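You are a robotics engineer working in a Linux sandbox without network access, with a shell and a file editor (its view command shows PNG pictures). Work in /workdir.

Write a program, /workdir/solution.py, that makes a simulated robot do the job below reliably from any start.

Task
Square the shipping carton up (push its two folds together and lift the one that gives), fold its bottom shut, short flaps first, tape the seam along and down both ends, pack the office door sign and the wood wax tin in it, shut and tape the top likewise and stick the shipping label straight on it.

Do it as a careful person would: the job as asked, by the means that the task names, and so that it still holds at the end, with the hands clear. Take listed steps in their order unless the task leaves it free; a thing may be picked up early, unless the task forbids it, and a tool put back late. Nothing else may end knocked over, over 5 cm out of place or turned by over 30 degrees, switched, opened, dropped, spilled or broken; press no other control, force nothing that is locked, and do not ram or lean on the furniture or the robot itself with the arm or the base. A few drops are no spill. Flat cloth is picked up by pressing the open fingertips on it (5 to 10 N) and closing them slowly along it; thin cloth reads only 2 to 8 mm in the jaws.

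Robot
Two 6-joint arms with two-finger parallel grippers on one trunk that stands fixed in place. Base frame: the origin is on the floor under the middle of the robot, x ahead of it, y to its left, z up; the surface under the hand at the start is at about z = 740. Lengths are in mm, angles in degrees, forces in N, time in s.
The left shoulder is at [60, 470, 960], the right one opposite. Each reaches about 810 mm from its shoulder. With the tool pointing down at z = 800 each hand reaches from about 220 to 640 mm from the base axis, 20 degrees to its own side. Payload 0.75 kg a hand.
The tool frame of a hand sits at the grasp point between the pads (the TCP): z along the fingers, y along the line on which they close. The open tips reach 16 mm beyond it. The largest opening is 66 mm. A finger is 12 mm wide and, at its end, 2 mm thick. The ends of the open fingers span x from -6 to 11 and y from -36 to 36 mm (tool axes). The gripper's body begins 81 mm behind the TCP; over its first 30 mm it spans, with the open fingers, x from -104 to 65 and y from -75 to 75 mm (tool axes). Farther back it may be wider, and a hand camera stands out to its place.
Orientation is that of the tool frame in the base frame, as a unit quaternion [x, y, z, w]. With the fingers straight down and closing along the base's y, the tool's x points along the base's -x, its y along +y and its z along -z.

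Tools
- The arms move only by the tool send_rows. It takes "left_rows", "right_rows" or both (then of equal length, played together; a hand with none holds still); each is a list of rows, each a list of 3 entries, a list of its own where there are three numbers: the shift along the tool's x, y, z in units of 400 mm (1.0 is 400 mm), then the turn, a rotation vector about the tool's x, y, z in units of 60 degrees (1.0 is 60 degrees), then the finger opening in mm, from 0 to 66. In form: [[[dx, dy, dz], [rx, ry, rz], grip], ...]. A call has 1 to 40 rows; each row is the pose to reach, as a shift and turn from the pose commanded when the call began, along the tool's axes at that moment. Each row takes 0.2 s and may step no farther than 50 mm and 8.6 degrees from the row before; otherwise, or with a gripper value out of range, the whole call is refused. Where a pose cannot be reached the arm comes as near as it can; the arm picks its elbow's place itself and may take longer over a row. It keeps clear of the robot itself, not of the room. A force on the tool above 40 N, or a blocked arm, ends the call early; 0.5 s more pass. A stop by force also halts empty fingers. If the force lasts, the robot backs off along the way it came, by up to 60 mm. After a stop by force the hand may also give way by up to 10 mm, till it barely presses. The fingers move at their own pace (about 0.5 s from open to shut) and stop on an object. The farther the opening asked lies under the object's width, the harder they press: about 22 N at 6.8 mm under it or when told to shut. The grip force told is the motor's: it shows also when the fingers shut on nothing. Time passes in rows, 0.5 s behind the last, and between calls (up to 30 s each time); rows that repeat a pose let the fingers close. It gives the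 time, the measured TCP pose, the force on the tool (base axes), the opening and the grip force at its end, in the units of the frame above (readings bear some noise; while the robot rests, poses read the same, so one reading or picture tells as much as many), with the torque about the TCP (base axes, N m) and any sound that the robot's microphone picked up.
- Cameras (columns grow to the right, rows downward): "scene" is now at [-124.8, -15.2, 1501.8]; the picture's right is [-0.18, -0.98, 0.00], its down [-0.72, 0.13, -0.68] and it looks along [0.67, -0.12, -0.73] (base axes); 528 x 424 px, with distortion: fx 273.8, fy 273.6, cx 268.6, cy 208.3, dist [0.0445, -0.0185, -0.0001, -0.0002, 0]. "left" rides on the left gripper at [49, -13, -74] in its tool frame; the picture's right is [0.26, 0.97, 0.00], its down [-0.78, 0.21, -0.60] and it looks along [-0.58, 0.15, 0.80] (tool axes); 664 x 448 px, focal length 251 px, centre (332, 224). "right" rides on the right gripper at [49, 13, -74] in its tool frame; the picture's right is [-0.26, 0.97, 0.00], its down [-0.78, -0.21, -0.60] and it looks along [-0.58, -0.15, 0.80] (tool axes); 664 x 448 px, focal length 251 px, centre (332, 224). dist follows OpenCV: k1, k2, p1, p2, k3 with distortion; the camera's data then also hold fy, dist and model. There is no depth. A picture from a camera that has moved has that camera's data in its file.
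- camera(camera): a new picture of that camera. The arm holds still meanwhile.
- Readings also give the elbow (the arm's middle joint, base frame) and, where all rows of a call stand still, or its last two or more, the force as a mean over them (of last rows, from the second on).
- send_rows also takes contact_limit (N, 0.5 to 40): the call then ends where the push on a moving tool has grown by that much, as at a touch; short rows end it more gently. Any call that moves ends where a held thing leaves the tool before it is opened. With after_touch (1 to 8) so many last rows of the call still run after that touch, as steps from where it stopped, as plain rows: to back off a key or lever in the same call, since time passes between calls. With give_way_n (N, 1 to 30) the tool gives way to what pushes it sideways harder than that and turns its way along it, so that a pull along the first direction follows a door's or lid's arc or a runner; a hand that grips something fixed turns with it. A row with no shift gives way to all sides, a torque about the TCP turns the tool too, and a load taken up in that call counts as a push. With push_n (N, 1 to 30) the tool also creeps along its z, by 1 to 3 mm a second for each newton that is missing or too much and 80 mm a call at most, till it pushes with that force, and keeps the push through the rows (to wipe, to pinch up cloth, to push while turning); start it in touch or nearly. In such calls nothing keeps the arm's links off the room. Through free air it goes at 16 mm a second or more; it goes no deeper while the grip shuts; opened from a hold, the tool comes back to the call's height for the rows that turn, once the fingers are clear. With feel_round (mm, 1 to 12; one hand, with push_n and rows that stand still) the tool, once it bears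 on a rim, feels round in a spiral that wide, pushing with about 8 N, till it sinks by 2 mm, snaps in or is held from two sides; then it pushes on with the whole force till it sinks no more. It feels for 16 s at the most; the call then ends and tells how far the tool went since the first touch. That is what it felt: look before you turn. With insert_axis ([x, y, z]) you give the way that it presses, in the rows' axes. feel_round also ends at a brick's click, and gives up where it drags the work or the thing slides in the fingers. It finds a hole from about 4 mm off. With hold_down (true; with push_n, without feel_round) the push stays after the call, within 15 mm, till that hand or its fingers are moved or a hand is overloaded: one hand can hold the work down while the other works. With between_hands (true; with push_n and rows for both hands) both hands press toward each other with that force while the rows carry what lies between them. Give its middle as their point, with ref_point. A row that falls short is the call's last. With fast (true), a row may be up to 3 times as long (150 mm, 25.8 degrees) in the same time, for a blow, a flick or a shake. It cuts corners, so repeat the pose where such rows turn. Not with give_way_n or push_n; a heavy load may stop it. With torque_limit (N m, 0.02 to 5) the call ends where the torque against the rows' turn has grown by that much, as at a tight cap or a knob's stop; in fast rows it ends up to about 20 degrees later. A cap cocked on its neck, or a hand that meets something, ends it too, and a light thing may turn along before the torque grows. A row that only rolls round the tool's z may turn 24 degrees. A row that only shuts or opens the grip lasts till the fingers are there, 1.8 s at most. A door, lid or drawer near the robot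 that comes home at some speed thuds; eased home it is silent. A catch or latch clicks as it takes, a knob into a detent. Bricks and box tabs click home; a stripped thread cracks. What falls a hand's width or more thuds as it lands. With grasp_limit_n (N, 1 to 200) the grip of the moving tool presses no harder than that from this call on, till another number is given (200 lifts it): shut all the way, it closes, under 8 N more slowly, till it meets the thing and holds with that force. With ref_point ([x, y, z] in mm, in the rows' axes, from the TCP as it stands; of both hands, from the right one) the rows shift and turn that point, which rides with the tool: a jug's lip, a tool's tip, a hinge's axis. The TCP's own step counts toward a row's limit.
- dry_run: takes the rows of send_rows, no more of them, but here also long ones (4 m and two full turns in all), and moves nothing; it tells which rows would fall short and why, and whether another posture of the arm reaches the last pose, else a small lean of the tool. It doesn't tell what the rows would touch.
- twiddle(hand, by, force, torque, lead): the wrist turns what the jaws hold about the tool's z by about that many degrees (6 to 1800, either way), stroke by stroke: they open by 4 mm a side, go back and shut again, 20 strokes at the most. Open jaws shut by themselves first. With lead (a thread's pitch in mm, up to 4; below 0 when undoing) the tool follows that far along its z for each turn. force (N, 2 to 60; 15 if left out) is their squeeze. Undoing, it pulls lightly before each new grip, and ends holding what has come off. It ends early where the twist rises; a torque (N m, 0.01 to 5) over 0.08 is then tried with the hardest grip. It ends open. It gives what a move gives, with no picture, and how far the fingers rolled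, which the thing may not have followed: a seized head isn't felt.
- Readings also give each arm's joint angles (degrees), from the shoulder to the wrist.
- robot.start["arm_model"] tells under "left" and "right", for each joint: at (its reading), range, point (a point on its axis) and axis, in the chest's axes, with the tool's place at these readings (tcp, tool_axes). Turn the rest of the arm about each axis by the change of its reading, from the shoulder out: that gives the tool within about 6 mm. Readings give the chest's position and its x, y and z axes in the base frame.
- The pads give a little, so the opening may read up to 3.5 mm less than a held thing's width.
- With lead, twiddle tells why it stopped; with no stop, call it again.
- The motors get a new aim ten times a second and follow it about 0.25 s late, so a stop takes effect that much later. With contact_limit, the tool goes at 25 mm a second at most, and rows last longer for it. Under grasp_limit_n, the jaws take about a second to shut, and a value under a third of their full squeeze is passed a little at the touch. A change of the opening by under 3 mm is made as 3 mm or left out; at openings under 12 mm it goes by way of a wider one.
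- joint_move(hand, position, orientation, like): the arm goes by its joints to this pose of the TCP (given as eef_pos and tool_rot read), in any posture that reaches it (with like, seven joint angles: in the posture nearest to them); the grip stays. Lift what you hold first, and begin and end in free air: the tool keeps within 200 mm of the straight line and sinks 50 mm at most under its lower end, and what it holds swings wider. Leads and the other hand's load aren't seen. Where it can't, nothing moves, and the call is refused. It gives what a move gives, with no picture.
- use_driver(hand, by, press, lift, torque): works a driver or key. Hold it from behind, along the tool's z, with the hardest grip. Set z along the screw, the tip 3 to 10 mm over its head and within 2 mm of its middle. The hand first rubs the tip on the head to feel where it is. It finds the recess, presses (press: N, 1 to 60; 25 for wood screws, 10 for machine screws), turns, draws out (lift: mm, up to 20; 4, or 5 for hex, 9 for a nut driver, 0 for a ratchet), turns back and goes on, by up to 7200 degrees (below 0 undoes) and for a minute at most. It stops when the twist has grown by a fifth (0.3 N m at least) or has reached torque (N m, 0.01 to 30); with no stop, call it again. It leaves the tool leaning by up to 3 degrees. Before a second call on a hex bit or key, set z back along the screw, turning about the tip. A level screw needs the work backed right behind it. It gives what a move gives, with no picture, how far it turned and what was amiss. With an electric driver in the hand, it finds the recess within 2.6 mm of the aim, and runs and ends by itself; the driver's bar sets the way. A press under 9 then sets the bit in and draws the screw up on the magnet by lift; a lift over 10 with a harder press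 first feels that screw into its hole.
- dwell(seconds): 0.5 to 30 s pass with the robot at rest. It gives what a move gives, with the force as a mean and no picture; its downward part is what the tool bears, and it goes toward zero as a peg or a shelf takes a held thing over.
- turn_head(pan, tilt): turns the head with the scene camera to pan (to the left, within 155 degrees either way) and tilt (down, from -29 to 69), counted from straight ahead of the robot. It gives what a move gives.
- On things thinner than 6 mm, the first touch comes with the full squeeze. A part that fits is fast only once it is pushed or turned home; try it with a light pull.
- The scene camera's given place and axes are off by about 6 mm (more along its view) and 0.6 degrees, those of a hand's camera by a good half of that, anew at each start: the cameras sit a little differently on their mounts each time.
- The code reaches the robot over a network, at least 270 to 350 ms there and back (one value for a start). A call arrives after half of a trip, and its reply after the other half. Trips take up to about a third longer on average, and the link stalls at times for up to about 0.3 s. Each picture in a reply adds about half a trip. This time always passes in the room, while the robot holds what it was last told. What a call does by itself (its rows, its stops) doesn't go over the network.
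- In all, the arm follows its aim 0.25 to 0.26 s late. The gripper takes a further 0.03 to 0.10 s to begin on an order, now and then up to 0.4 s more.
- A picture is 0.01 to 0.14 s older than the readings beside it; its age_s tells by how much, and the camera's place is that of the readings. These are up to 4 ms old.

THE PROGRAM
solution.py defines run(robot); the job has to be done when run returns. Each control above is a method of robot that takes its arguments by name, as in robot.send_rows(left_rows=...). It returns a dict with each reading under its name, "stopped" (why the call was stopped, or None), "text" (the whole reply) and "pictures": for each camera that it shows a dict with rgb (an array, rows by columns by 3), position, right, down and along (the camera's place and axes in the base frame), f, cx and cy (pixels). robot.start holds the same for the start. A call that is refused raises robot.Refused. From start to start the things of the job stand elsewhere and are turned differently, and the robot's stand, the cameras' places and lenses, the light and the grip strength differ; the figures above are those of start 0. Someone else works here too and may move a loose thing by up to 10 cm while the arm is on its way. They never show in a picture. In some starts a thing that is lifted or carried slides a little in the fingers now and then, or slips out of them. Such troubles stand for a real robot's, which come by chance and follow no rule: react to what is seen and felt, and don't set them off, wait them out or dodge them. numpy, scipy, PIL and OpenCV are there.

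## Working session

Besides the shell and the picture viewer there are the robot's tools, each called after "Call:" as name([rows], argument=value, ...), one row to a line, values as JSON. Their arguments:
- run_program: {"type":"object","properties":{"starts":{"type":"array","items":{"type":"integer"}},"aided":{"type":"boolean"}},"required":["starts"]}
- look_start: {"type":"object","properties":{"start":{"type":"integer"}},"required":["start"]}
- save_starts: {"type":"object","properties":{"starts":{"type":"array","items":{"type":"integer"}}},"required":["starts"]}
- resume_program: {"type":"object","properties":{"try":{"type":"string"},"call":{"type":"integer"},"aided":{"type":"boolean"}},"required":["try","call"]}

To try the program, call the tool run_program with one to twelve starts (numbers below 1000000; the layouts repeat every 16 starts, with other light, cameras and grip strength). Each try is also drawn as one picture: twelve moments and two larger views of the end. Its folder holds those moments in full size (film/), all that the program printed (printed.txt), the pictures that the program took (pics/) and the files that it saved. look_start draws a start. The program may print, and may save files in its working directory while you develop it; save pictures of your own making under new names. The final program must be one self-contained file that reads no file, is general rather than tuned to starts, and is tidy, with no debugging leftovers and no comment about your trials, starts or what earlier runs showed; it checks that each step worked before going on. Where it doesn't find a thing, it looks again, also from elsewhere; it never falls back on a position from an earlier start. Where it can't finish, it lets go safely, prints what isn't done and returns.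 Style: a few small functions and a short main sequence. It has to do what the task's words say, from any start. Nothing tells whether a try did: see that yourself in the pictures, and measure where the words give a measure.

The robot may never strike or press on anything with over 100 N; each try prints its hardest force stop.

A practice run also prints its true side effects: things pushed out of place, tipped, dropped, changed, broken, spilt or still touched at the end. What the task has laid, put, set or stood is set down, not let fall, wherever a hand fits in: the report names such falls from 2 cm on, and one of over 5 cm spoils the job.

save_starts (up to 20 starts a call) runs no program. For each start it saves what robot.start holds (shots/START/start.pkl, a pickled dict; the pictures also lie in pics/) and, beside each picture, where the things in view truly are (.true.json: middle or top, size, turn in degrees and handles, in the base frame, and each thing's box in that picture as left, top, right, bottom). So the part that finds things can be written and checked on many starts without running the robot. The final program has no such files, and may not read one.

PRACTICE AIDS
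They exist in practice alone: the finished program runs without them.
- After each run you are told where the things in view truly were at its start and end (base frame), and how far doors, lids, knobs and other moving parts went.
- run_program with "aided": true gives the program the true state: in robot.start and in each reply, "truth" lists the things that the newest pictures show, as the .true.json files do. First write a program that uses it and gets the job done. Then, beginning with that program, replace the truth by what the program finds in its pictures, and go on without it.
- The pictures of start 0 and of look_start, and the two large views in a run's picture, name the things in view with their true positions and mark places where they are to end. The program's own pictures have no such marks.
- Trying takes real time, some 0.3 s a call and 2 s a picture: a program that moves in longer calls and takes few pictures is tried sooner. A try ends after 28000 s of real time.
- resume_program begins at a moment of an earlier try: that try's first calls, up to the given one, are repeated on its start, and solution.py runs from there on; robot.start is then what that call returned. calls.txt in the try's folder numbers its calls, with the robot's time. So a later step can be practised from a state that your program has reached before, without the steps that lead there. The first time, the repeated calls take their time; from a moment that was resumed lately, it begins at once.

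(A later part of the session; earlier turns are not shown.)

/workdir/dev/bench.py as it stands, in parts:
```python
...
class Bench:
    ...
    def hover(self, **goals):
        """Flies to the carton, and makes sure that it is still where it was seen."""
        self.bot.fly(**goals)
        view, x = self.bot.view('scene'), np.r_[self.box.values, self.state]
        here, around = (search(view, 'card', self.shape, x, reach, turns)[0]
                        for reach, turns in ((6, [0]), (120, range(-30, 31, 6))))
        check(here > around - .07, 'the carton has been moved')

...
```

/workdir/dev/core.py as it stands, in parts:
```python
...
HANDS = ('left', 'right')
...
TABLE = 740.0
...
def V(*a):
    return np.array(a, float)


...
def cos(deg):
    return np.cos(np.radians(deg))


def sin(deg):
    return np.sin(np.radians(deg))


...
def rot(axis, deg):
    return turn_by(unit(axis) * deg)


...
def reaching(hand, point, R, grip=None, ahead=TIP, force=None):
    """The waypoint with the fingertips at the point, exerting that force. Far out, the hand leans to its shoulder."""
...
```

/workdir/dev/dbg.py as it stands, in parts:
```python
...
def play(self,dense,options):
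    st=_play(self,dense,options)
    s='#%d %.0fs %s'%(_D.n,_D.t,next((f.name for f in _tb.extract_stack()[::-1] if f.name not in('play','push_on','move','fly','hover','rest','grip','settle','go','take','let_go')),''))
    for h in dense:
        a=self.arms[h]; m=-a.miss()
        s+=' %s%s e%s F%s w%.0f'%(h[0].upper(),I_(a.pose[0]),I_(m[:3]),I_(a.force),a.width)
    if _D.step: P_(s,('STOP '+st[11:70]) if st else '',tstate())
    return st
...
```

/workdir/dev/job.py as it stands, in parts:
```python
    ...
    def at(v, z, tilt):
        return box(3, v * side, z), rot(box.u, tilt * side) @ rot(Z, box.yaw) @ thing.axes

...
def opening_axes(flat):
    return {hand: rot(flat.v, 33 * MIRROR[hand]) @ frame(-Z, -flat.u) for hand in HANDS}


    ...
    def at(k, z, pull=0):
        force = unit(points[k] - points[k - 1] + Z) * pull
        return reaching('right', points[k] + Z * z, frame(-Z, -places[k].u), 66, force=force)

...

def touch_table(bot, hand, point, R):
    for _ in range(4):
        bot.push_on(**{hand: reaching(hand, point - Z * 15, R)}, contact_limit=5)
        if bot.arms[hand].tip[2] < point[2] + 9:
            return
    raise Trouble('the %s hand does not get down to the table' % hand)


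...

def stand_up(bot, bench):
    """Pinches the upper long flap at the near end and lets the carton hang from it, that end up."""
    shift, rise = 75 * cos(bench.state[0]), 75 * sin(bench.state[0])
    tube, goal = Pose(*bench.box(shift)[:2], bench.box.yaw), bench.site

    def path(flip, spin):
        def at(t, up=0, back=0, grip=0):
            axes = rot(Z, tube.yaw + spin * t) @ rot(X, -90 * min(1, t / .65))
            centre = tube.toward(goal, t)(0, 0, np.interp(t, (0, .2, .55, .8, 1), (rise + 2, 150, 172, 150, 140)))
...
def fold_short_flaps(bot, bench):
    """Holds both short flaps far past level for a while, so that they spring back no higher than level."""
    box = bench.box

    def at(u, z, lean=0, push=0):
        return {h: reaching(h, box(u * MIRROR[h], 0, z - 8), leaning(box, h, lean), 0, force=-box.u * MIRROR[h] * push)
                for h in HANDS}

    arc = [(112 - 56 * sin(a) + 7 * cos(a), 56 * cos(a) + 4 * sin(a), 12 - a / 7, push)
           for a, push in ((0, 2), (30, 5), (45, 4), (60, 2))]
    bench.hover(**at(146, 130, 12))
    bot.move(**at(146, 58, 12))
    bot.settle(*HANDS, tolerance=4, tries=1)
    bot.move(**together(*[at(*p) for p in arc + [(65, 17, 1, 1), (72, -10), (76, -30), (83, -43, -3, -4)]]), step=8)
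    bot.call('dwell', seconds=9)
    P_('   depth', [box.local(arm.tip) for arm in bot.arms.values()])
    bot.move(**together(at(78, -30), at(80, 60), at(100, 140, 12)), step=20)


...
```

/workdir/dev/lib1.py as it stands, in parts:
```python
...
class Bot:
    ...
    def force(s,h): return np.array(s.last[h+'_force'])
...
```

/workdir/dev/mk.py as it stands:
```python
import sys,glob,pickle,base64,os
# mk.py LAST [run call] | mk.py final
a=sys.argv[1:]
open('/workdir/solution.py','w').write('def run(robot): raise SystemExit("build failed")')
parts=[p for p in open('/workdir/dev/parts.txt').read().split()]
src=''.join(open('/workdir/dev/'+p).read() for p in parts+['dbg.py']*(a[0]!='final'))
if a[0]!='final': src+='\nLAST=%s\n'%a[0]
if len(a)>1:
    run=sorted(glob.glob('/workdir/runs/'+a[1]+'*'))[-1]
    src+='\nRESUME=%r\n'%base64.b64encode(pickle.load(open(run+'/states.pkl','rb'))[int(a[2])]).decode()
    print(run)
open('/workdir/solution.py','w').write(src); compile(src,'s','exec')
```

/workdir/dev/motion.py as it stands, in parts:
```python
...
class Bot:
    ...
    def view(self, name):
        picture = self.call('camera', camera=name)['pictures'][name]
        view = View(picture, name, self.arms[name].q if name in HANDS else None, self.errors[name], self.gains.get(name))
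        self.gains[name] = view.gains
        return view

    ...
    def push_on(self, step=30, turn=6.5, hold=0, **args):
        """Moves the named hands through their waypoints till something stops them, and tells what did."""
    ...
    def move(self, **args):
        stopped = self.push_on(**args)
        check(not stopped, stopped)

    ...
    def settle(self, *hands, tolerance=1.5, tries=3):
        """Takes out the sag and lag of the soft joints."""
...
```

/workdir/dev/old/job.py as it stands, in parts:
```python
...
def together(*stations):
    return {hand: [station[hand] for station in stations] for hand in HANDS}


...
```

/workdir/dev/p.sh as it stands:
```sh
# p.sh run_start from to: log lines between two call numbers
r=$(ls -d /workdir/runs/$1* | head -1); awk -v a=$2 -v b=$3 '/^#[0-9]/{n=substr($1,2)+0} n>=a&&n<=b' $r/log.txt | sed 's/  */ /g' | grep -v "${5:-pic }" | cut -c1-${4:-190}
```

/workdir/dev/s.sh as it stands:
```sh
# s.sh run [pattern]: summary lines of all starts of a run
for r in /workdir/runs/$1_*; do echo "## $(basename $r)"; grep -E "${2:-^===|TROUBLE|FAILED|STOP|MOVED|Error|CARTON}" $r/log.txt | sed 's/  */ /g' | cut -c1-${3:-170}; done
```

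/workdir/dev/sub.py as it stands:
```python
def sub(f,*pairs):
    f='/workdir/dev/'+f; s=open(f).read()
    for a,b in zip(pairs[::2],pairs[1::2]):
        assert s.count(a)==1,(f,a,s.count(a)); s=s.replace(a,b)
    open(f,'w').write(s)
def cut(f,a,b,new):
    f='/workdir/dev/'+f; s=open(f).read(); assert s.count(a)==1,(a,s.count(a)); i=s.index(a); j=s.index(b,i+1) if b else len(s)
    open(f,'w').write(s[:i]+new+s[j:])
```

```bash
cd /workdir/runs; cat > ../dev/sq.sh <<'E'
for r in /workdir/runs/$1_*; do awk -v r=$(basename $r) '/touch_table R/{k=4; next} k>0&&/square_up/{k--; s=$0; if(k==3) n=$1; sub(/^#[0-9]* [0-9]*s square_up/,"",s); gsub(/STOP.*comma|STOP.*limit a?/,"STOP",s); gsub(/[a-zA-Z]+f=[-0-9]* /,"",s); gsub(/ w0/,"",s); sub(/C\[[^]]*\] y-?[0-9]*/,"",s); if(k<3) sub(/L\[.*R\[/,"R[",s); sub(/L\[[^]]*\]/,"L",s); if(k<3) sub(/R\[[^]]*\] e\[[^]]*\]/,"",s); o=o" |"s; if(k==0){print substr(r,10),n,o; o=""}}' $r/log.txt; done | sed 's/  */ /g' | cut -c1-200
E
sh ../dev/sq.sh 068
```

```text
0 #138 | L e[12 14 3] F[-3 12 7] R[288 -284 762] e[-2 -5 -1] F[-4 -6 5] w13 lw=2 | F[-1 0 -2] w14 lw=2 | F[0 0 -2] w14 lw=2 | F[-1 0 -1] w14 lw=2
0 #160 | L e[10 7 3] F[-4 15 9] R[295 -303 761] e[1 -11 -2] F[-2 -12 3] w12 lw=2 | F[1 -1 -1] w14 lw=2 | F[-1 0 -2] w14 lw=2 | F[0 -1 -3] w14 lw=2
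0 #182 | L e[9 10 3] F[-5 16 12] R[309 -317 762] e[3 -8 0] F[-2 -9 1] w13 lw=2 | F[0 -8 -3] w15 lw=2 | F[-2 -9 -2] w15 lw=2 | F[0 -3 -1] w14 lw=62
13 #121 | L e[8 -2 11] F[-3 3 2] R[495 -329 766] e[5 -4 6] F[3 0 -2] w14 t0 lw=2 | F[7 -9 -4] w16 t5 lw=2 | F[6 -7 -2] w16 t10 lw=2 | F[5 -20 2] w17 t22 lw=2
13 #143 | L e[5 -4 18] F[-3 2 2] R[496 -285 767] e[4 -1 6] F[2 0 -2] w14 t0 lw=2 | F[3 1 -3] w14 t0 lw=2 | F[2 1 -2] w14 t0 lw=2 | F[0 0 -2] w14 t0 lw=2
13 #165 | L e[6 7 8] F[-12 19 13] R[495 -291 762] e[21 -34 1] F[5 -12 -2] w13 t0 lw=2 | F[3 -13 -2] w13 t4 lw=2 | F[2 -12 -1] w13 t10 lw=2 | F[1 1 1] w14 STOP row 15 (right hand): the arm was blocked 
13 #187 | L e[4 -1 12] F[-3 2 1] R[511 -243 769] e[6 -1 7] F[1 0 -1] w14 t0 lw=2 | F[2 1 -2] w14 t0 lw=2 | F[2 0 -2] w14 t0 lw=2 | F[0 0 -2] w14 t0 lw=2
13 #209 | L e[2 -2 12] F[-2 1 2] R[489 -212 765] e[5 0 3] F[0 -1 -1] w14 t0 lw=2 | F[4 1 -2] w14 t0 lw=2 | F[0 0 -2] w14 t0 lw=2 | F[0 0 -2] w14 t0 lw=2
13 #242 | L e[6 10 5] F[-10 19 12] R[456 -306 760] e[14 -27 -2] F[4 -13 0] w13 t0 lw=2 | F[4 -13 -1] w13 t0 lw=12 | F[2 -10 0] w13 t0 lw=25 | F[0 -3 0] w14 t1 lw=71
15 #112 | L e[4 4 9] F[-7 20 16] R[329 -383 761] e[9 -12 0] F[3 -12 4] w12 t0 lw=2 | F[3 -2 -2] w14 t0 lw=2 | F[1 -1 -2] w14 t0 lw=2 | F[0 -1 -2] w14 t0 lw=2
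15 #134 | L e[3 -3 15] F[-2 4 2] R[321 -365 762] e[4 -3 0] F[1 -2 0] w14 t0 lw=2 | F[2 0 -2] w14 t0 lw=2 | F[1 -1 -3] w14 t0 lw=2 | F[0 0 -3] w14 t0 lw=2
15 #156 | L e[3 -1 12] F[-3 4 2] R[312 -349 761] e[3 -1 0] F[0 -1 0] w14 t0 lw=2 | F[2 0 -3] w14 t0 lw=2 | F[2 -1 -3] w14 t0 lw=2 | F[0 0 -2] w14 t0 lw=2
15 #178 | L e[5 4 9] F[-7 21 17] R[308 -343 761] e[4 -11 -1] F[-2 -12 5] w12 t0 lw=2 | F[2 -16 -1] w11 t4 lw=2 | F[1 -17 0] w11 t9 lw=2 | F[0 -6 3] w14 t0 lw=66
8 #115 | L e[2 -2 12] F[-2 2 1] R[332 -349 761] e[0 -1 -1] F[0 0 -2] w14 t0 lw=2 | F[2 0 -2] w14 t0 lw=2 | F[-1 0 -2] w14 t0 lw=2 | F[0 0 -3] w14 t0 lw=2
8 #137 | L e[6 -3 13] F[-3 4 1] R[324 -334 762] e[-1 -2 -1] F[0 -1 -1] w14 t0 lw=2 | F[2 -1 -2] w14 t0 lw=2 | F[-1 0 -2] w14 t0 lw=2 | F[-1 0 -2] w14 t0 lw=2
8 #159 | L e[3 -3 13] F[-2 4 1] R[316 -323 763] e[-3 -4 -1] F[-1 -2 1] w14 t0 lw=2 | F[3 0 -2] w14 t0 lw=2 | F[-1 0 -2] w14 t0 lw=2 | F[-1 0 -2] w14 t0 lw=2
8 #181 | L e[3 -4 9] F[2 -3 -1] R[311 -339 760] e[1 0 0] F[-1 0 1] w13 STOP t0 lw=2 | F[-1 0 -2] w14 t0 lw=2 | F[-1 -1 -2] w14 t0 lw=2 | F[-1 -1 -3] w14 t0 lw=2
8 #203 | L e[1 -4 9] F[2 -1 1] R[313 -337 760] e[1 0 0] F[0 -1 1] w14 STOP t0 lw=2 | F[-1 -1 -3] w14 t0 lw=2 | F[-1 -1 -3] w14 t0 lw=2 | F[-1 -1 -2] w14 t0 lw=2
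8 #225 | L e[4 -7 8] F[1 -2 0] R[314 -335 760] e[0 0 0] F[2 0 -1] w14 STOP t0 lw=2 | F[0 0 -2] w14 t0 lw=2 | F[-1 0 -2] w14 t0 lw=2 | F[-1 -1 -2] w14 t0 lw=2
8 #263 | L e[5 -4 13] F[-3 3 2] R[316 -332 764] e[-1 -1 1] F[-1 -1 -2] w14 t0 lw=2 | F[2 0 -3] w14 t0 lw=2 | F[-2 0 -3] w14 t0 lw=2 | F[0 -2 -2] w14 t0 lw=2
8 #285 | L e[3 -6 11] F[1 -2 0] R[312 -338 760] e[1 0 0] F[-4 -1 2] w14 STOP t0 lw=2 | F[0 0 -2] w14 t0 lw=2 | F[-2 -1 -2] w14 t0 lw=2 | F[0 -1 -2] w14 t0 lw=2
8 #307 | L e[3 -6 11] F[2 -2 -1] R[312 -346 761] e[1 0 0] F[2 -2 4] w14 STOP t0 lw=2 | F[-1 0 -3] w14 t0 lw=2 | F[-1 0 -2] w14 t0 lw=2 | F[0 -1 -2] w14 t0 lw=2
8 #329 | L e[4 -3 13] F[-3 3 1] R[309 -323 763] e[-4 -3 0] F[-2 -1 1] w14 t0 lw=2 | F[2 0 -2] w14 t0 lw=2 | F[-1 1 -3] w14 t0 lw=2 | F[-2 -2 -1] w14 t0 lw=2
8 #351 | L e[2 -6 10] F[1 -1 0] R[303 -339 760] e[1 0 0] F[0 0 2] w14 STOP t0 lw=2 | F[-1 -1 -3] w14 t0 lw=2 | F[-1 -1 -3] w14 t0 lw=2 | F[0 -1 -2] w14 t0 lw=2
8 #373 | L e[2 -4 9] F[1 -2 0] R[304 -335 760] e[0 0 0] F[1 2 0] w13 STOP t0 lw=2 | F[0 0 -2] w14 t0 lw=2 | F[0 0 -2] w14 t0 lw=2 | F[-1 0 -2] w14 t0 lw=2
8 #395 | L e[5 -2 12] F[-3 3 2] R[307 -313 764] e[-1 -3 -1] F[-2 -1 2] w14 t0 lw=2 | F[-2 -1 -2] w14 t0 lw=2 | F[0 0 -3] w14 t0 lw=2 | F[-1 -1 -2] w14 t0 lw=2
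```

```bash
cd /workdir/dev; grep -h "square_up.*STOP" ../runs/068_start8/log.txt | sed 's/.*STOP//' | cut -c1-24 | sort | uniq -c; sh p.sh 068_start8 176 181 200; sh p.sh 068_start8 111 115 200; grep -h "CARTON" ../runs/068_start8/log.txt | cut -c1-90 | uniq | head -8
```

```text
      5  row 7 (right hand): the
      2  row 8 (right hand): the
#176 385s square_up L[372 89 774] e[-1 2 -5] F[1 1 1] w0 R[312 -339 777] e[-1 -1 -1] F[0 0 2] w14 C[379 -49 742] y-98 t0 lw=2
#177 386s square_up L[371 88 774] e[-2 1 -5] F[0 0 0] w0 C[379 -49 742] y-98 t0 lw=2
#178 387s square_up L[371 89 773] e[-3 2 -5] F[-2 2 1] w0 C[379 -49 742] y-98 t0 lw=2
#179 390s touch_table L[373 87 754] e[0 0 9] F[0 -1 2] w0 STOP row 2 (left hand): the force on the tool changed by as much C[379 -49 742] y-98 t0 lw=2
#180 392s touch_table R[310 -340 760] e[-2 -1 0] F[0 0 3] w13 STOP row 2 (right hand): the force on the tool changed by as muc C[379 -49 742] y-98 t0 lw=2
#181 394s square_up L[370 77 759] e[3 -4 9] F[2 -3 -1] w0 R[311 -339 760] e[1 0 0] F[-1 0 1] w13 STOP row 7 (right hand): the force on the tool passed its limit C[379 -49 742] y-98 t0 lw=2
#111 213s square_up L[344 51 773] e[-1 2 -5] F[-1 2 0] w0 R[335 -381 776] e[-1 -1 -2] F[0 0 0] w14 C[365 -85 742] y-91 t0 lw=2
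#112 214s square_up L[342 51 773] e[-2 2 -6] F[0 0 -2] w0 R[335 -380 776] e[-1 0 -2] F[1 0 -2] w14 C[365 -85 742] y-91 t0 lw=2
#113 216s touch_table L[342 51 754] e[-3 2 9] F[0 -2 1] w0 STOP row 2 (left hand): the force on the tool changed by as much C[365 -85 742] y-91 t0 lw=2
#114 218s touch_table R[335 -380 760] e[2 1 3] F[0 1 2] w13 STOP row 2 (right hand): the force on the tool changed by as muc C[365 -85 742] y-91 t0 lw=2
#115 221s square_up L[343 25 763] e[2 -2 12] F[-2 2 1] w0 R[332 -349 761] e[0 -1 -1] F[0 0 -2] w14 C[370 -72 742] y-93 t0 lw=2
   CARTON lying 0.87 [405 -91 -72 2] err [4 -4 0] C[401 -87 742] y-72 t0
   CARTON lying 0.82 [353 -87 -85 3] err [1 -3 0] C[352 -85 742] y-85 t0
   CARTON lying 0.83 [367 -88 -91 3] err [1 -3 0] C[365 -85 742] y-91 t0
   CARTON lying 0.82 [372 -73 -94 3] err [2 -2 0] C[371 -69 742] y-94 t0
   CARTON lying 0.90 [376 -62 -96 4] err [1 -3 0] C[375 -59 742] y-96 t0
   CARTON lying 0.92 [379 -52 -98 4] err [-1 -3 0] C[379 -49 742] y-98 t0
   CARTON lying 0.91 [379 -52 -98 4] err [0 -3 0] C[379 -49 742] y-98 t0
   CARTON lying 0.93 [379 -52 -98 4] err [0 -3 0] C[379 -49 742] y-98 t0
```

```bash
cd /workdir/dev; sh s.sh 068 '^===' | tr '\n' ' ' | cut -c1-900; echo; n=$(grep "=== 5" ../runs/068_start13/log.txt | sed 's/.*#//; s/ .*//'); sh p.sh 068_start13 $((n+5)) $((n+26)) 200 "pic \|carton L" ; grep -h "missed" -B7 ../runs/068_start15/log.txt | cut -c1-140
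```

```text
## 068_start0 === 0 calibrate the arms and cameras #0 0s === 1 find the things #45 106s === 2 make room #47 109s === 3 open the carton #85 171s === 4 square it up #213 480s === 5 shut and tape the bottom #228 523s === 6 turn the carton over #330 820s === 7 spread its top flaps #333 828s === end 7 #365 904s ## 068_start13 === 0 calibrate the arms and cameras #0 0s === 1 find the things #44 104s === 2 make room #46 108s === 3 open the carton #100 195s === 4 square it up #274 647s === 5 shut and tape the bottom #289 692s === end 5 #356 892s ## 068_start15 === 0 calibrate the arms and cameras #0 0s === 1 find the things #37 78s === 2 make room #39 81s === 3 open the carton #93 166s === 4 square it up #205 451s === 5 shut and tape the bottom #220 493s === 6 turn the carton over #322 782s === 7 spread its top flaps #325 789s === end 7 #355 861s ## 068_start8 === 0 calibrate the arms and camera

#294 708s spread_flaps L[424 -50 1051] e[0 2 -14] F[-4 6 -1] w0 R[387 -145 1056] e[2 -1 -9] F[-5 -2 -1] w0 Bbf=-5 C[444 -33 866] y148 t90 fbf=-1 ftf=1 lw=87
#296 710s spread_flaps L[426 -51 967] e[-4 1 -14] F[-5 6 -1] w0 R[381 -144 968] e[1 0 -14] F[5 2 0] w0 Bbf=-5 C[444 -33 866] y148 t90 fbf=-1 ftf=1 lw=87
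#297 711s spread_flaps L[431 -53 974] e[1 -1 -8] F[0 -1 1] w0 R[380 -144 977] e[1 0 -5] F[5 3 0] w0 Bbf=-5 C[444 -33 866] y148 t90 fbf=-1 ftf=1 lw=87
#298 715s spread_flaps L[446 -27 967] e[-22 -20 -10] F[-5 -4 0] w0 R[349 -176 977] e[-1 7 -1] F[6 8 0] w0 Bbf=-20 C[436 -35 867] y138 t90 fbf=-21 lw=96
#299 718s spread_flaps L[447 -39 1079] e[9 -2 -17] F[4 -6 3] w0 R[371 -158 1096] e[0 0 0] F[-6 -2 -2] w0 Bbf=-7 C[443 -36 866] y135 t90 fbf=-8 lw=92
 CARTON inverted 0.88 [395 -94 -45 91 -9 0 -8 0] err [4 -1 0] Bbf=-7 C[443 -36 866] y135 t90 lw=92
#304 738s fold_short_flaps L[260 254 1059] e[-1 5 -6] F[-1 2 -1] w0 R[462 -243 1050] e[-1 -4 -10] F[-4 -2 -2] w0 Bbf=-7 C[443 -36 866] y135 t90 fbf=-8 lw=92
#305 745s fold_short_flaps L[284 71 1049] e[1 3 -11] F[-2 4 -1] w0 R[499 -203 1049] e[-1 -2 -10] F[-5 -3 -4] w0 Bbf=-7 C[443 -36 866] y135 t90 fbf=-8 lw=92
#306 747s fold_short_flaps L[291 14 1049] e[1 2 -10] F[-2 5 -3] w0 R[499 -202 1049] e[0 -2 -9] F[-4 -3 -2] w0 Bbf=-7 C[443 -36 866] y135 t90 fbf=-8 lw=92
#308 749s fold_short_flaps L[291 12 973] e[2 1 -14] F[1 -2 1] w0 R[502 -202 981] e[1 -3 -6] F[-1 0 1] w0 Bbf=-7 C[443 -36 866] y135 t90 fbf=-8 lw=92
#309 750s fold_short_flaps L[289 13 974] e[-1 1 -12] F[1 -3 -1] w0 R[500 -200 980] e[-1 -1 -7] F[-2 -1 -1] w0 Bbf=-7 C[443 -36 866] y135 t90 fbf=-8 lw=92
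#310 757s fold_short_flaps L[350 -30 910] e[20 5 26] F[6 -2 18] w0 R[459 -148 905] e[-4 15 18] F[0 2 17] w0 Bbf=-7 Btf=11 C[373 -14 862] y144 t89 fbf=-22 ftf=-22 lbf=4 lw=88 rbf=22
 depth [array([-78.8, 12.4, -30.1]), array([ 85. , 7.6, -32.5])]
#312 770s fold_short_flaps L[323 -21 1051] e[1 -1 -17] F[1 -2 -2] w0 R[466 -165 1063] e[-1 3 -5] F[-6 -3 -3] w0 Bbf=-7 C[379 -6 865] y144 t90 fbf=-11 ftf=-12 lbf=6 lw=88 rbf=22
   SIGHT wax tin left 0.88 [280 176 0] err [-9.6  5.5 -0. ]
#45 90s pick_up L[277 184 791] e[-3 8 -4] F[-2 2 1] w66  C[342 -142 742] y-80 t0 lw=2
#46 91s pick_up L[281 176 794] e[0 -1 -1] F[-2 2 1] w66  C[342 -142 742] y-80 t0 lw=2
#47 92s pick_up L[281 175 794] e[1 -2 -1] F[-1 1 2] w66  C[342 -142 742] y-80 t0 lw=2
#48 93s pick_up L[283 174 795] e[3 -3 0] F[2 -2 -1] w66  C[342 -142 742] y-80 t0 lw=2
#49 94s pick_up L[283 173 766] e[3 -3 5] F[1 0 1] w66  C[342 -142 742] y-80 t0 lw=2
#50 96s pick_up L[282 173 765] e[2 -4 4] F[1 0 2] w0  C[342 -142 742] y-80 t0 lw=2
*** TROUBLE the wax tin was missed
```

```bash
cd /workdir/dev; cat > e.py <<'E'
from sub import sub,cut
cut('job.py',"def touch_table(","def stand_up",
'''def press_down(bot, hand, force, path):
    """Follows a path while the hand bears down with that force."""
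    bot.push_on(**{hand: path}, step=5, hold=1, push_n=force, insert_axis=list(bot.arms[hand].sent[1].T @ -Z))


def square_up(bot, bench):
    """Pushes the folds together, lifts the right one and bends the tube past square, since it springs back.

    With its rear finger on the table, the right hand meets the fold between its two layers, where it gives best.
    """
    flat, right = bench.box, bot.right
    u, axes = flat.u, opening_axes(flat)

    def stop(at, z, lean=0):
        return reaching('left', flat(at, -25, z), rot(flat.v, -lean) @ axes['left'], 0)

    def fold(tip, push=0):
        return reaching('right', tip, axes['right'], 14, force=-u * push)

    def arc(angles, push, radius=150):
        return [fold(hinge + u * (radius * cos(a) - 4) + Z * radius * sin(a), push) for a in angles]

    bench.hover(left=stop(-126, 90), right=fold(flat(282, -25, 90)))
    bot.move(left=stop(-126, 20), right=fold(flat(282, -25, 24)))
    bot.settle(*HANDS, tolerance=2.5, tries=2)
    press_down(bot, 'left', 5, [stop(-126, 2)] * 5 + [stop(-108, 2)])
    press_down(bot, 'right', 3, [fold(flat(282, -25, 6))] * 5 + [fold(flat(264, -25, 6), push) for push in (0, 18)])
    hinge = V(*(right.tip - u * 150)[:2], TABLE + 4)
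    bot.push_on(right=arc([12], 17), step=3)
    bot.push_on(right=arc([15], 15) + arc([20], 13) + arc([25], 10), step=6)
    bot.push_on(left=stop(-110, 5, 12), right=arc((35, 45, 55, 65), 6), step=8)
    bot.push_on(right=arc((75, 82, 89), 2, 148), step=6)
    press_down(bot, 'right', 12, [(None,)] * 6)
    bot.push_on(left=[stop(-130, 14, 12), stop(-180, 70, 12), stop(-310, 230, 12)], step=12)
    bot.push_on(right=arc(range(93, 130, 3), 2, 147), step=8, hold=8)
    bot.push_on(right=arc(range(120, 84, -5), 0), step=10)
    bot.push_on(right=(right.aim[0] - right.aim[1][:, 2] * 40, None, 24), step=6)
    bot.push_on(right=(right.aim[0] + Z * 60,))


''')
sub('job.py',"""    bot.move(**together(*[at(*p) for p in arc + [(65, 17, 1, 1), (72, -10), (76, -30), (83, -43, -3, -4)]]), step=8)
""","""    for p in arc + [(65, 17, 1, 1), (72, -10), (76, -30), (83, -43, -3, -4)]:
        bot.move(**at(*p), step=8); bot.view('scene')
    1/0
""")
sub('dbg.py',"'take','let_go')),''))","'take','let_go','press_down')),''))")
E
python3 e.py; python3 mk.py 6 068_start13 289
```

```text
/workdir/runs/068_start13
```

Call:
resume_program(try="068_start13", call=289, aided=true)

```text
start 13: the program ran to its end; ended at 767 s after 36 calls; force stops 0; side effects: order box left bottom is still touched; order box front bottom is still touched; picture: runs/069_start13/film.png
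truly, at the start (base frame, mm): shipping carton middle [469.0, -147.0, 742.0], turned -75.0 degrees; office door sign middle [474.0, 88.0, 752.0], turned 19.0 degrees; shipping carton inside top [426.0, -158.0, 818.0], turned -75.0 degrees; wood wax tin middle [444.0, 184.0, 753.0], turned 113.0 degrees; shipping label middle [640.0, 133.0, 815.0], turned -108.0 degrees; shipping carton left bottom flap middle [378.0, -135.0, 748.0], turned to 0.0 degrees (shut 90.0, open 0.0); shipping carton front bottom flap middle [383.0, -170.0, 742.0], turned to 0.0 degrees (shut 90.0, open 0.0); shipping carton left wall middle [460.0, -113.0, 748.0], turned to 2.0 degrees (shut 90.0, open 0.0); shipping carton back bottom flap middle [421.0, -315.0, 751.0], turned to 0.0 degrees (shut 90.0, open 0.0); shipping carton left top flap middle [542.0, -92.0, 748.0], turned to 0.0 degrees (shut 90.0, open 0.0); shipping carton front top flap middle [555.0, -125.0, 742.0], turned to 0.0 degrees (shut 90.0, open 0.0); shipping carton back wall middle [507.0, -292.0, 751.0], turned to 178.0 degrees (shut 90.0, open 0.0); shipping carton back top flap middle [593.0, -270.0, 751.0], turned to 0.0 degrees (shut 90.0, open 0.0)
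truly, at the end (base frame, mm): shipping carton middle [394.0, 3.0, 866.0], turned 144.0 degrees; office door sign middle [558.0, 330.0, 752.0], turned 0.0 degrees; shipping carton inside top [350.0, -59.0, 911.0], turned 144.0 degrees; wood wax tin middle [397.0, 328.0, 753.0], turned 166.0 degrees; shipping label middle [640.0, 133.0, 815.0], turned -108.0 degrees; shipping carton left wall middle [432.0, -119.0, 866.0], turned to 82.4 degrees (shut 90.0, open 0.0); shipping carton left bottom flap middle [432.0, -119.0, 951.0], turned to 0.5 degrees (shut 90.0, open 0.0); shipping carton front bottom flap middle [402.0, 13.0, 953.0], turned to -18.8 degrees (shut 90.0, open 0.0); shipping carton right bottom flap middle [261.0, 3.0, 949.0], turned to 20.8 degrees (shut 90.0, open 0.0); shipping carton back bottom flap middle [286.0, -113.0, 955.0], turned to -7.4 degrees (shut 90.0, open 0.0); shipping carton back wall middle [289.0, -109.0, 866.0], turned to 97.6 degrees (shut 90.0, open 0.0); shipping carton right wall middle [251.0, 12.0, 866.0], turned to 82.4 degrees (shut 90.0, open 0.0); shipping carton left top flap middle [432.0, -119.0, 781.0], turned to 0.2 degrees (shut 90.0, open 0.0); shipping carton front top flap middle [396.0, 5.0, 777.0], turned to -3.6 degrees (shut 90.0, open 0.0); shipping carton back top flap middle [291.0, -107.0, 778.0], turned to 4.5 degrees (shut 90.0, open 0.0); shipping carton right top flap middle [252.0, 12.0, 781.0], turned to 0.2 degrees (shut 90.0, open 0.0)
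truly, parts that move: shipping carton left bottom flap turns from 90 (shut) to 0 (open) degrees: 0 at the start, -2.6 to 12.7 on the way, 0.5 at the end; shipping carton front bottom flap turns from 90 (shut) to 0 (open) degrees: 0 at the start, -21.3 to 1.1 on the way, -18.8 at the end; shipping carton left wall turns from 90 (shut) to 0 (open) degrees: 2 at the start, 2 to 135 on the way, 82.4 at the end; shipping carton back bottom flap turns from 90 (shut) to 0 (open) degrees: 0 at the start, -20.1 to 0.9 on the way, -7.4 at the end; shipping carton left top flap turns from 90 (shut) to 0 (open) degrees: 0 at the start, 0 to 0.2 on the way, 0.2 at the end; shipping carton front top flap turns from 90 (shut) to 0 (open) degrees: 0 at the start, -3.6 to 1.7 on the way, -3.6 at the end; shipping carton back wall turns from 90 (shut) to 0 (open) degrees: 178 at the start, 45 to 178 on the way, 97.6 at the end; shipping carton back top flap turns from 90 (shut) to 0 (open) degrees: 0 at the start, 0 to 4.5 on the way, 4.5 at the end
aceback (most recent call last):
  File "solution.py", line 1640, in run
    if not persist(bot,bench,logged,*args): print('FAILED at',name); P_('*** FAILED'); break
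           ~~~~~~~^^^^^^^^^^^^^^^^^^^^^^^^
  File "solution.py", line 1489, in persist
    step(bot, bench, *args)
    ~~~~^^^^^^^^^^^^^^^^^^^
  File "solution.py", line 1638, in logged
    try: step(*a)
         ~~~~^^^^
  File "solution.py", line 1378, in seal
    fold_short_flaps(bot, bench)
    ~~~~~~~~~~~~~~~~^^^^^^^^^^^^
  File "solution.py", line 1227, in fold_short_flaps
    1/0
    ~^~
ZeroDivisionError: division by zero

step 5 766s
```

```bash
cd /workdir/dev; sh p.sh 069_start13 309 330 200 "pic \|carton L"; CX=390 CY=-90 CZ=960 ZM=.36 python3 show.py 069 -8:-2 3 .62
```

```text
#309 750s fold_short_flaps L[290 13 976] e[1 1 -11] F[3 -4 1] w0 R[500 -200 981] e[-2 -1 -6] F[1 0 0] w0 Bbf=-7 Btf=1 C[443 -36 866] y135 t90 fbf=-8 lw=92
#310 752s fold_short_flaps L[304 -6 984] e[-7 1 -2] F[-3 5 -1] w0 R[482 -178 973] e[4 -4 -12] F[7 2 2] w0 Bbf=-7 Btf=1 C[442 -36 867] y135 t90 fbf=-8 lbf=3 lw=92 rbf=3
#312 754s fold_short_flaps L[326 -29 979] e[-11 -2 -2] F[-6 7 1] w0 R[459 -154 971] e[10 -9 -9] F[8 2 2] w0 Bbf=-7 C[420 -19 866] y140 t90 fbf=-8 lbf=13 lw=88 rbf=47
#314 756s fold_short_flaps L[341 -34 969] e[-3 2 -3] F[-4 6 -2] w0 R[440 -136 961] e[-2 2 -10] F[5 4 1] w0 Bbf=-7 C[403 -1 868] y142 t91 fbf=-8 ftf=1 lbf=4 lw=82 rbf=21
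#316 758s fold_short_flaps L[344 -42 958] e[-5 1 -3] F[-4 7 -1] w0 R[441 -135 952] e[2 0 -8] F[5 4 2] w0 Bbf=-7 C[400 3 867] y143 t90 fbf=-8 ftf=1 lbf=6 lw=83 rbf=21
#318 760s fold_short_flaps L[345 -46 948] e[-4 -1 2] F[0 -1 1] w0 R[439 -136 939] e[0 1 -7] F[3 3 1] w0 Bbf=-7 C[390 7 871] y144 t92 fbf=-8 ftf=1 lbf=4 lw=82 rbf=21
#320 762s fold_short_flaps L[342 -39 924] e[-2 2 5] F[-3 4 4] w0 R[443 -141 920] e[-3 4 1] F[1 1 1] w0 Bbf=-7 C[394 7 869] y144 t91 fbf=-8 ftf=1 lbf=4 lw=82 rbf=21
#322 764s fold_short_flaps L[351 -36 919] e[10 3 20] F[3 -1 16] w0 R[447 -142 908] e[-2 5 9] F[0 0 8] w0 Bbf=-7 Btf=3 C[395 4 867] y144 t90 fbf=-13 ftf=-1 lbf=6 lw=82 rbf=21
#324 766s fold_short_flaps L[355 -31 916] e[24 5 32] F[10 -5 23] w0 R[459 -149 907] e[-4 13 20] F[-1 1 17] w0 Bbf=-7 Btf=4 C[395 3 866] y144 t90 fbf=-19 ftf=-4 lw=82 rbf=21
Traceback (most recent call last):
 File "solution.py", line 1640, in run
 if not persist(bot,bench,logged,*args): print('FAILED at',name); P_('*** FAILED'); break
 ~~~~~~~^^^^^^^^^^^^^^^^^^^^^^^^
 File "solution.py", line 1489, in persist
 step(bot, bench, *args)
 ~~~~^^^^^^^^^^^^^^^^^^^
 File "solution.py", line 1638, in logged
 try: step(*a)
 ~~~~^^^^
 File "solution.py", line 1378, in seal
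 fold_short_flaps(bot, bench)
 ~~~~~~~~~~~~~~~~^^^^^^^^^^^^
 File "solution.py", line 1227, in fold_short_flaps
 1/0
 ~^~
ZeroDivisionError: division by zero

=== end 5 #325 766s
/workdir/runs/069_start13 6
```

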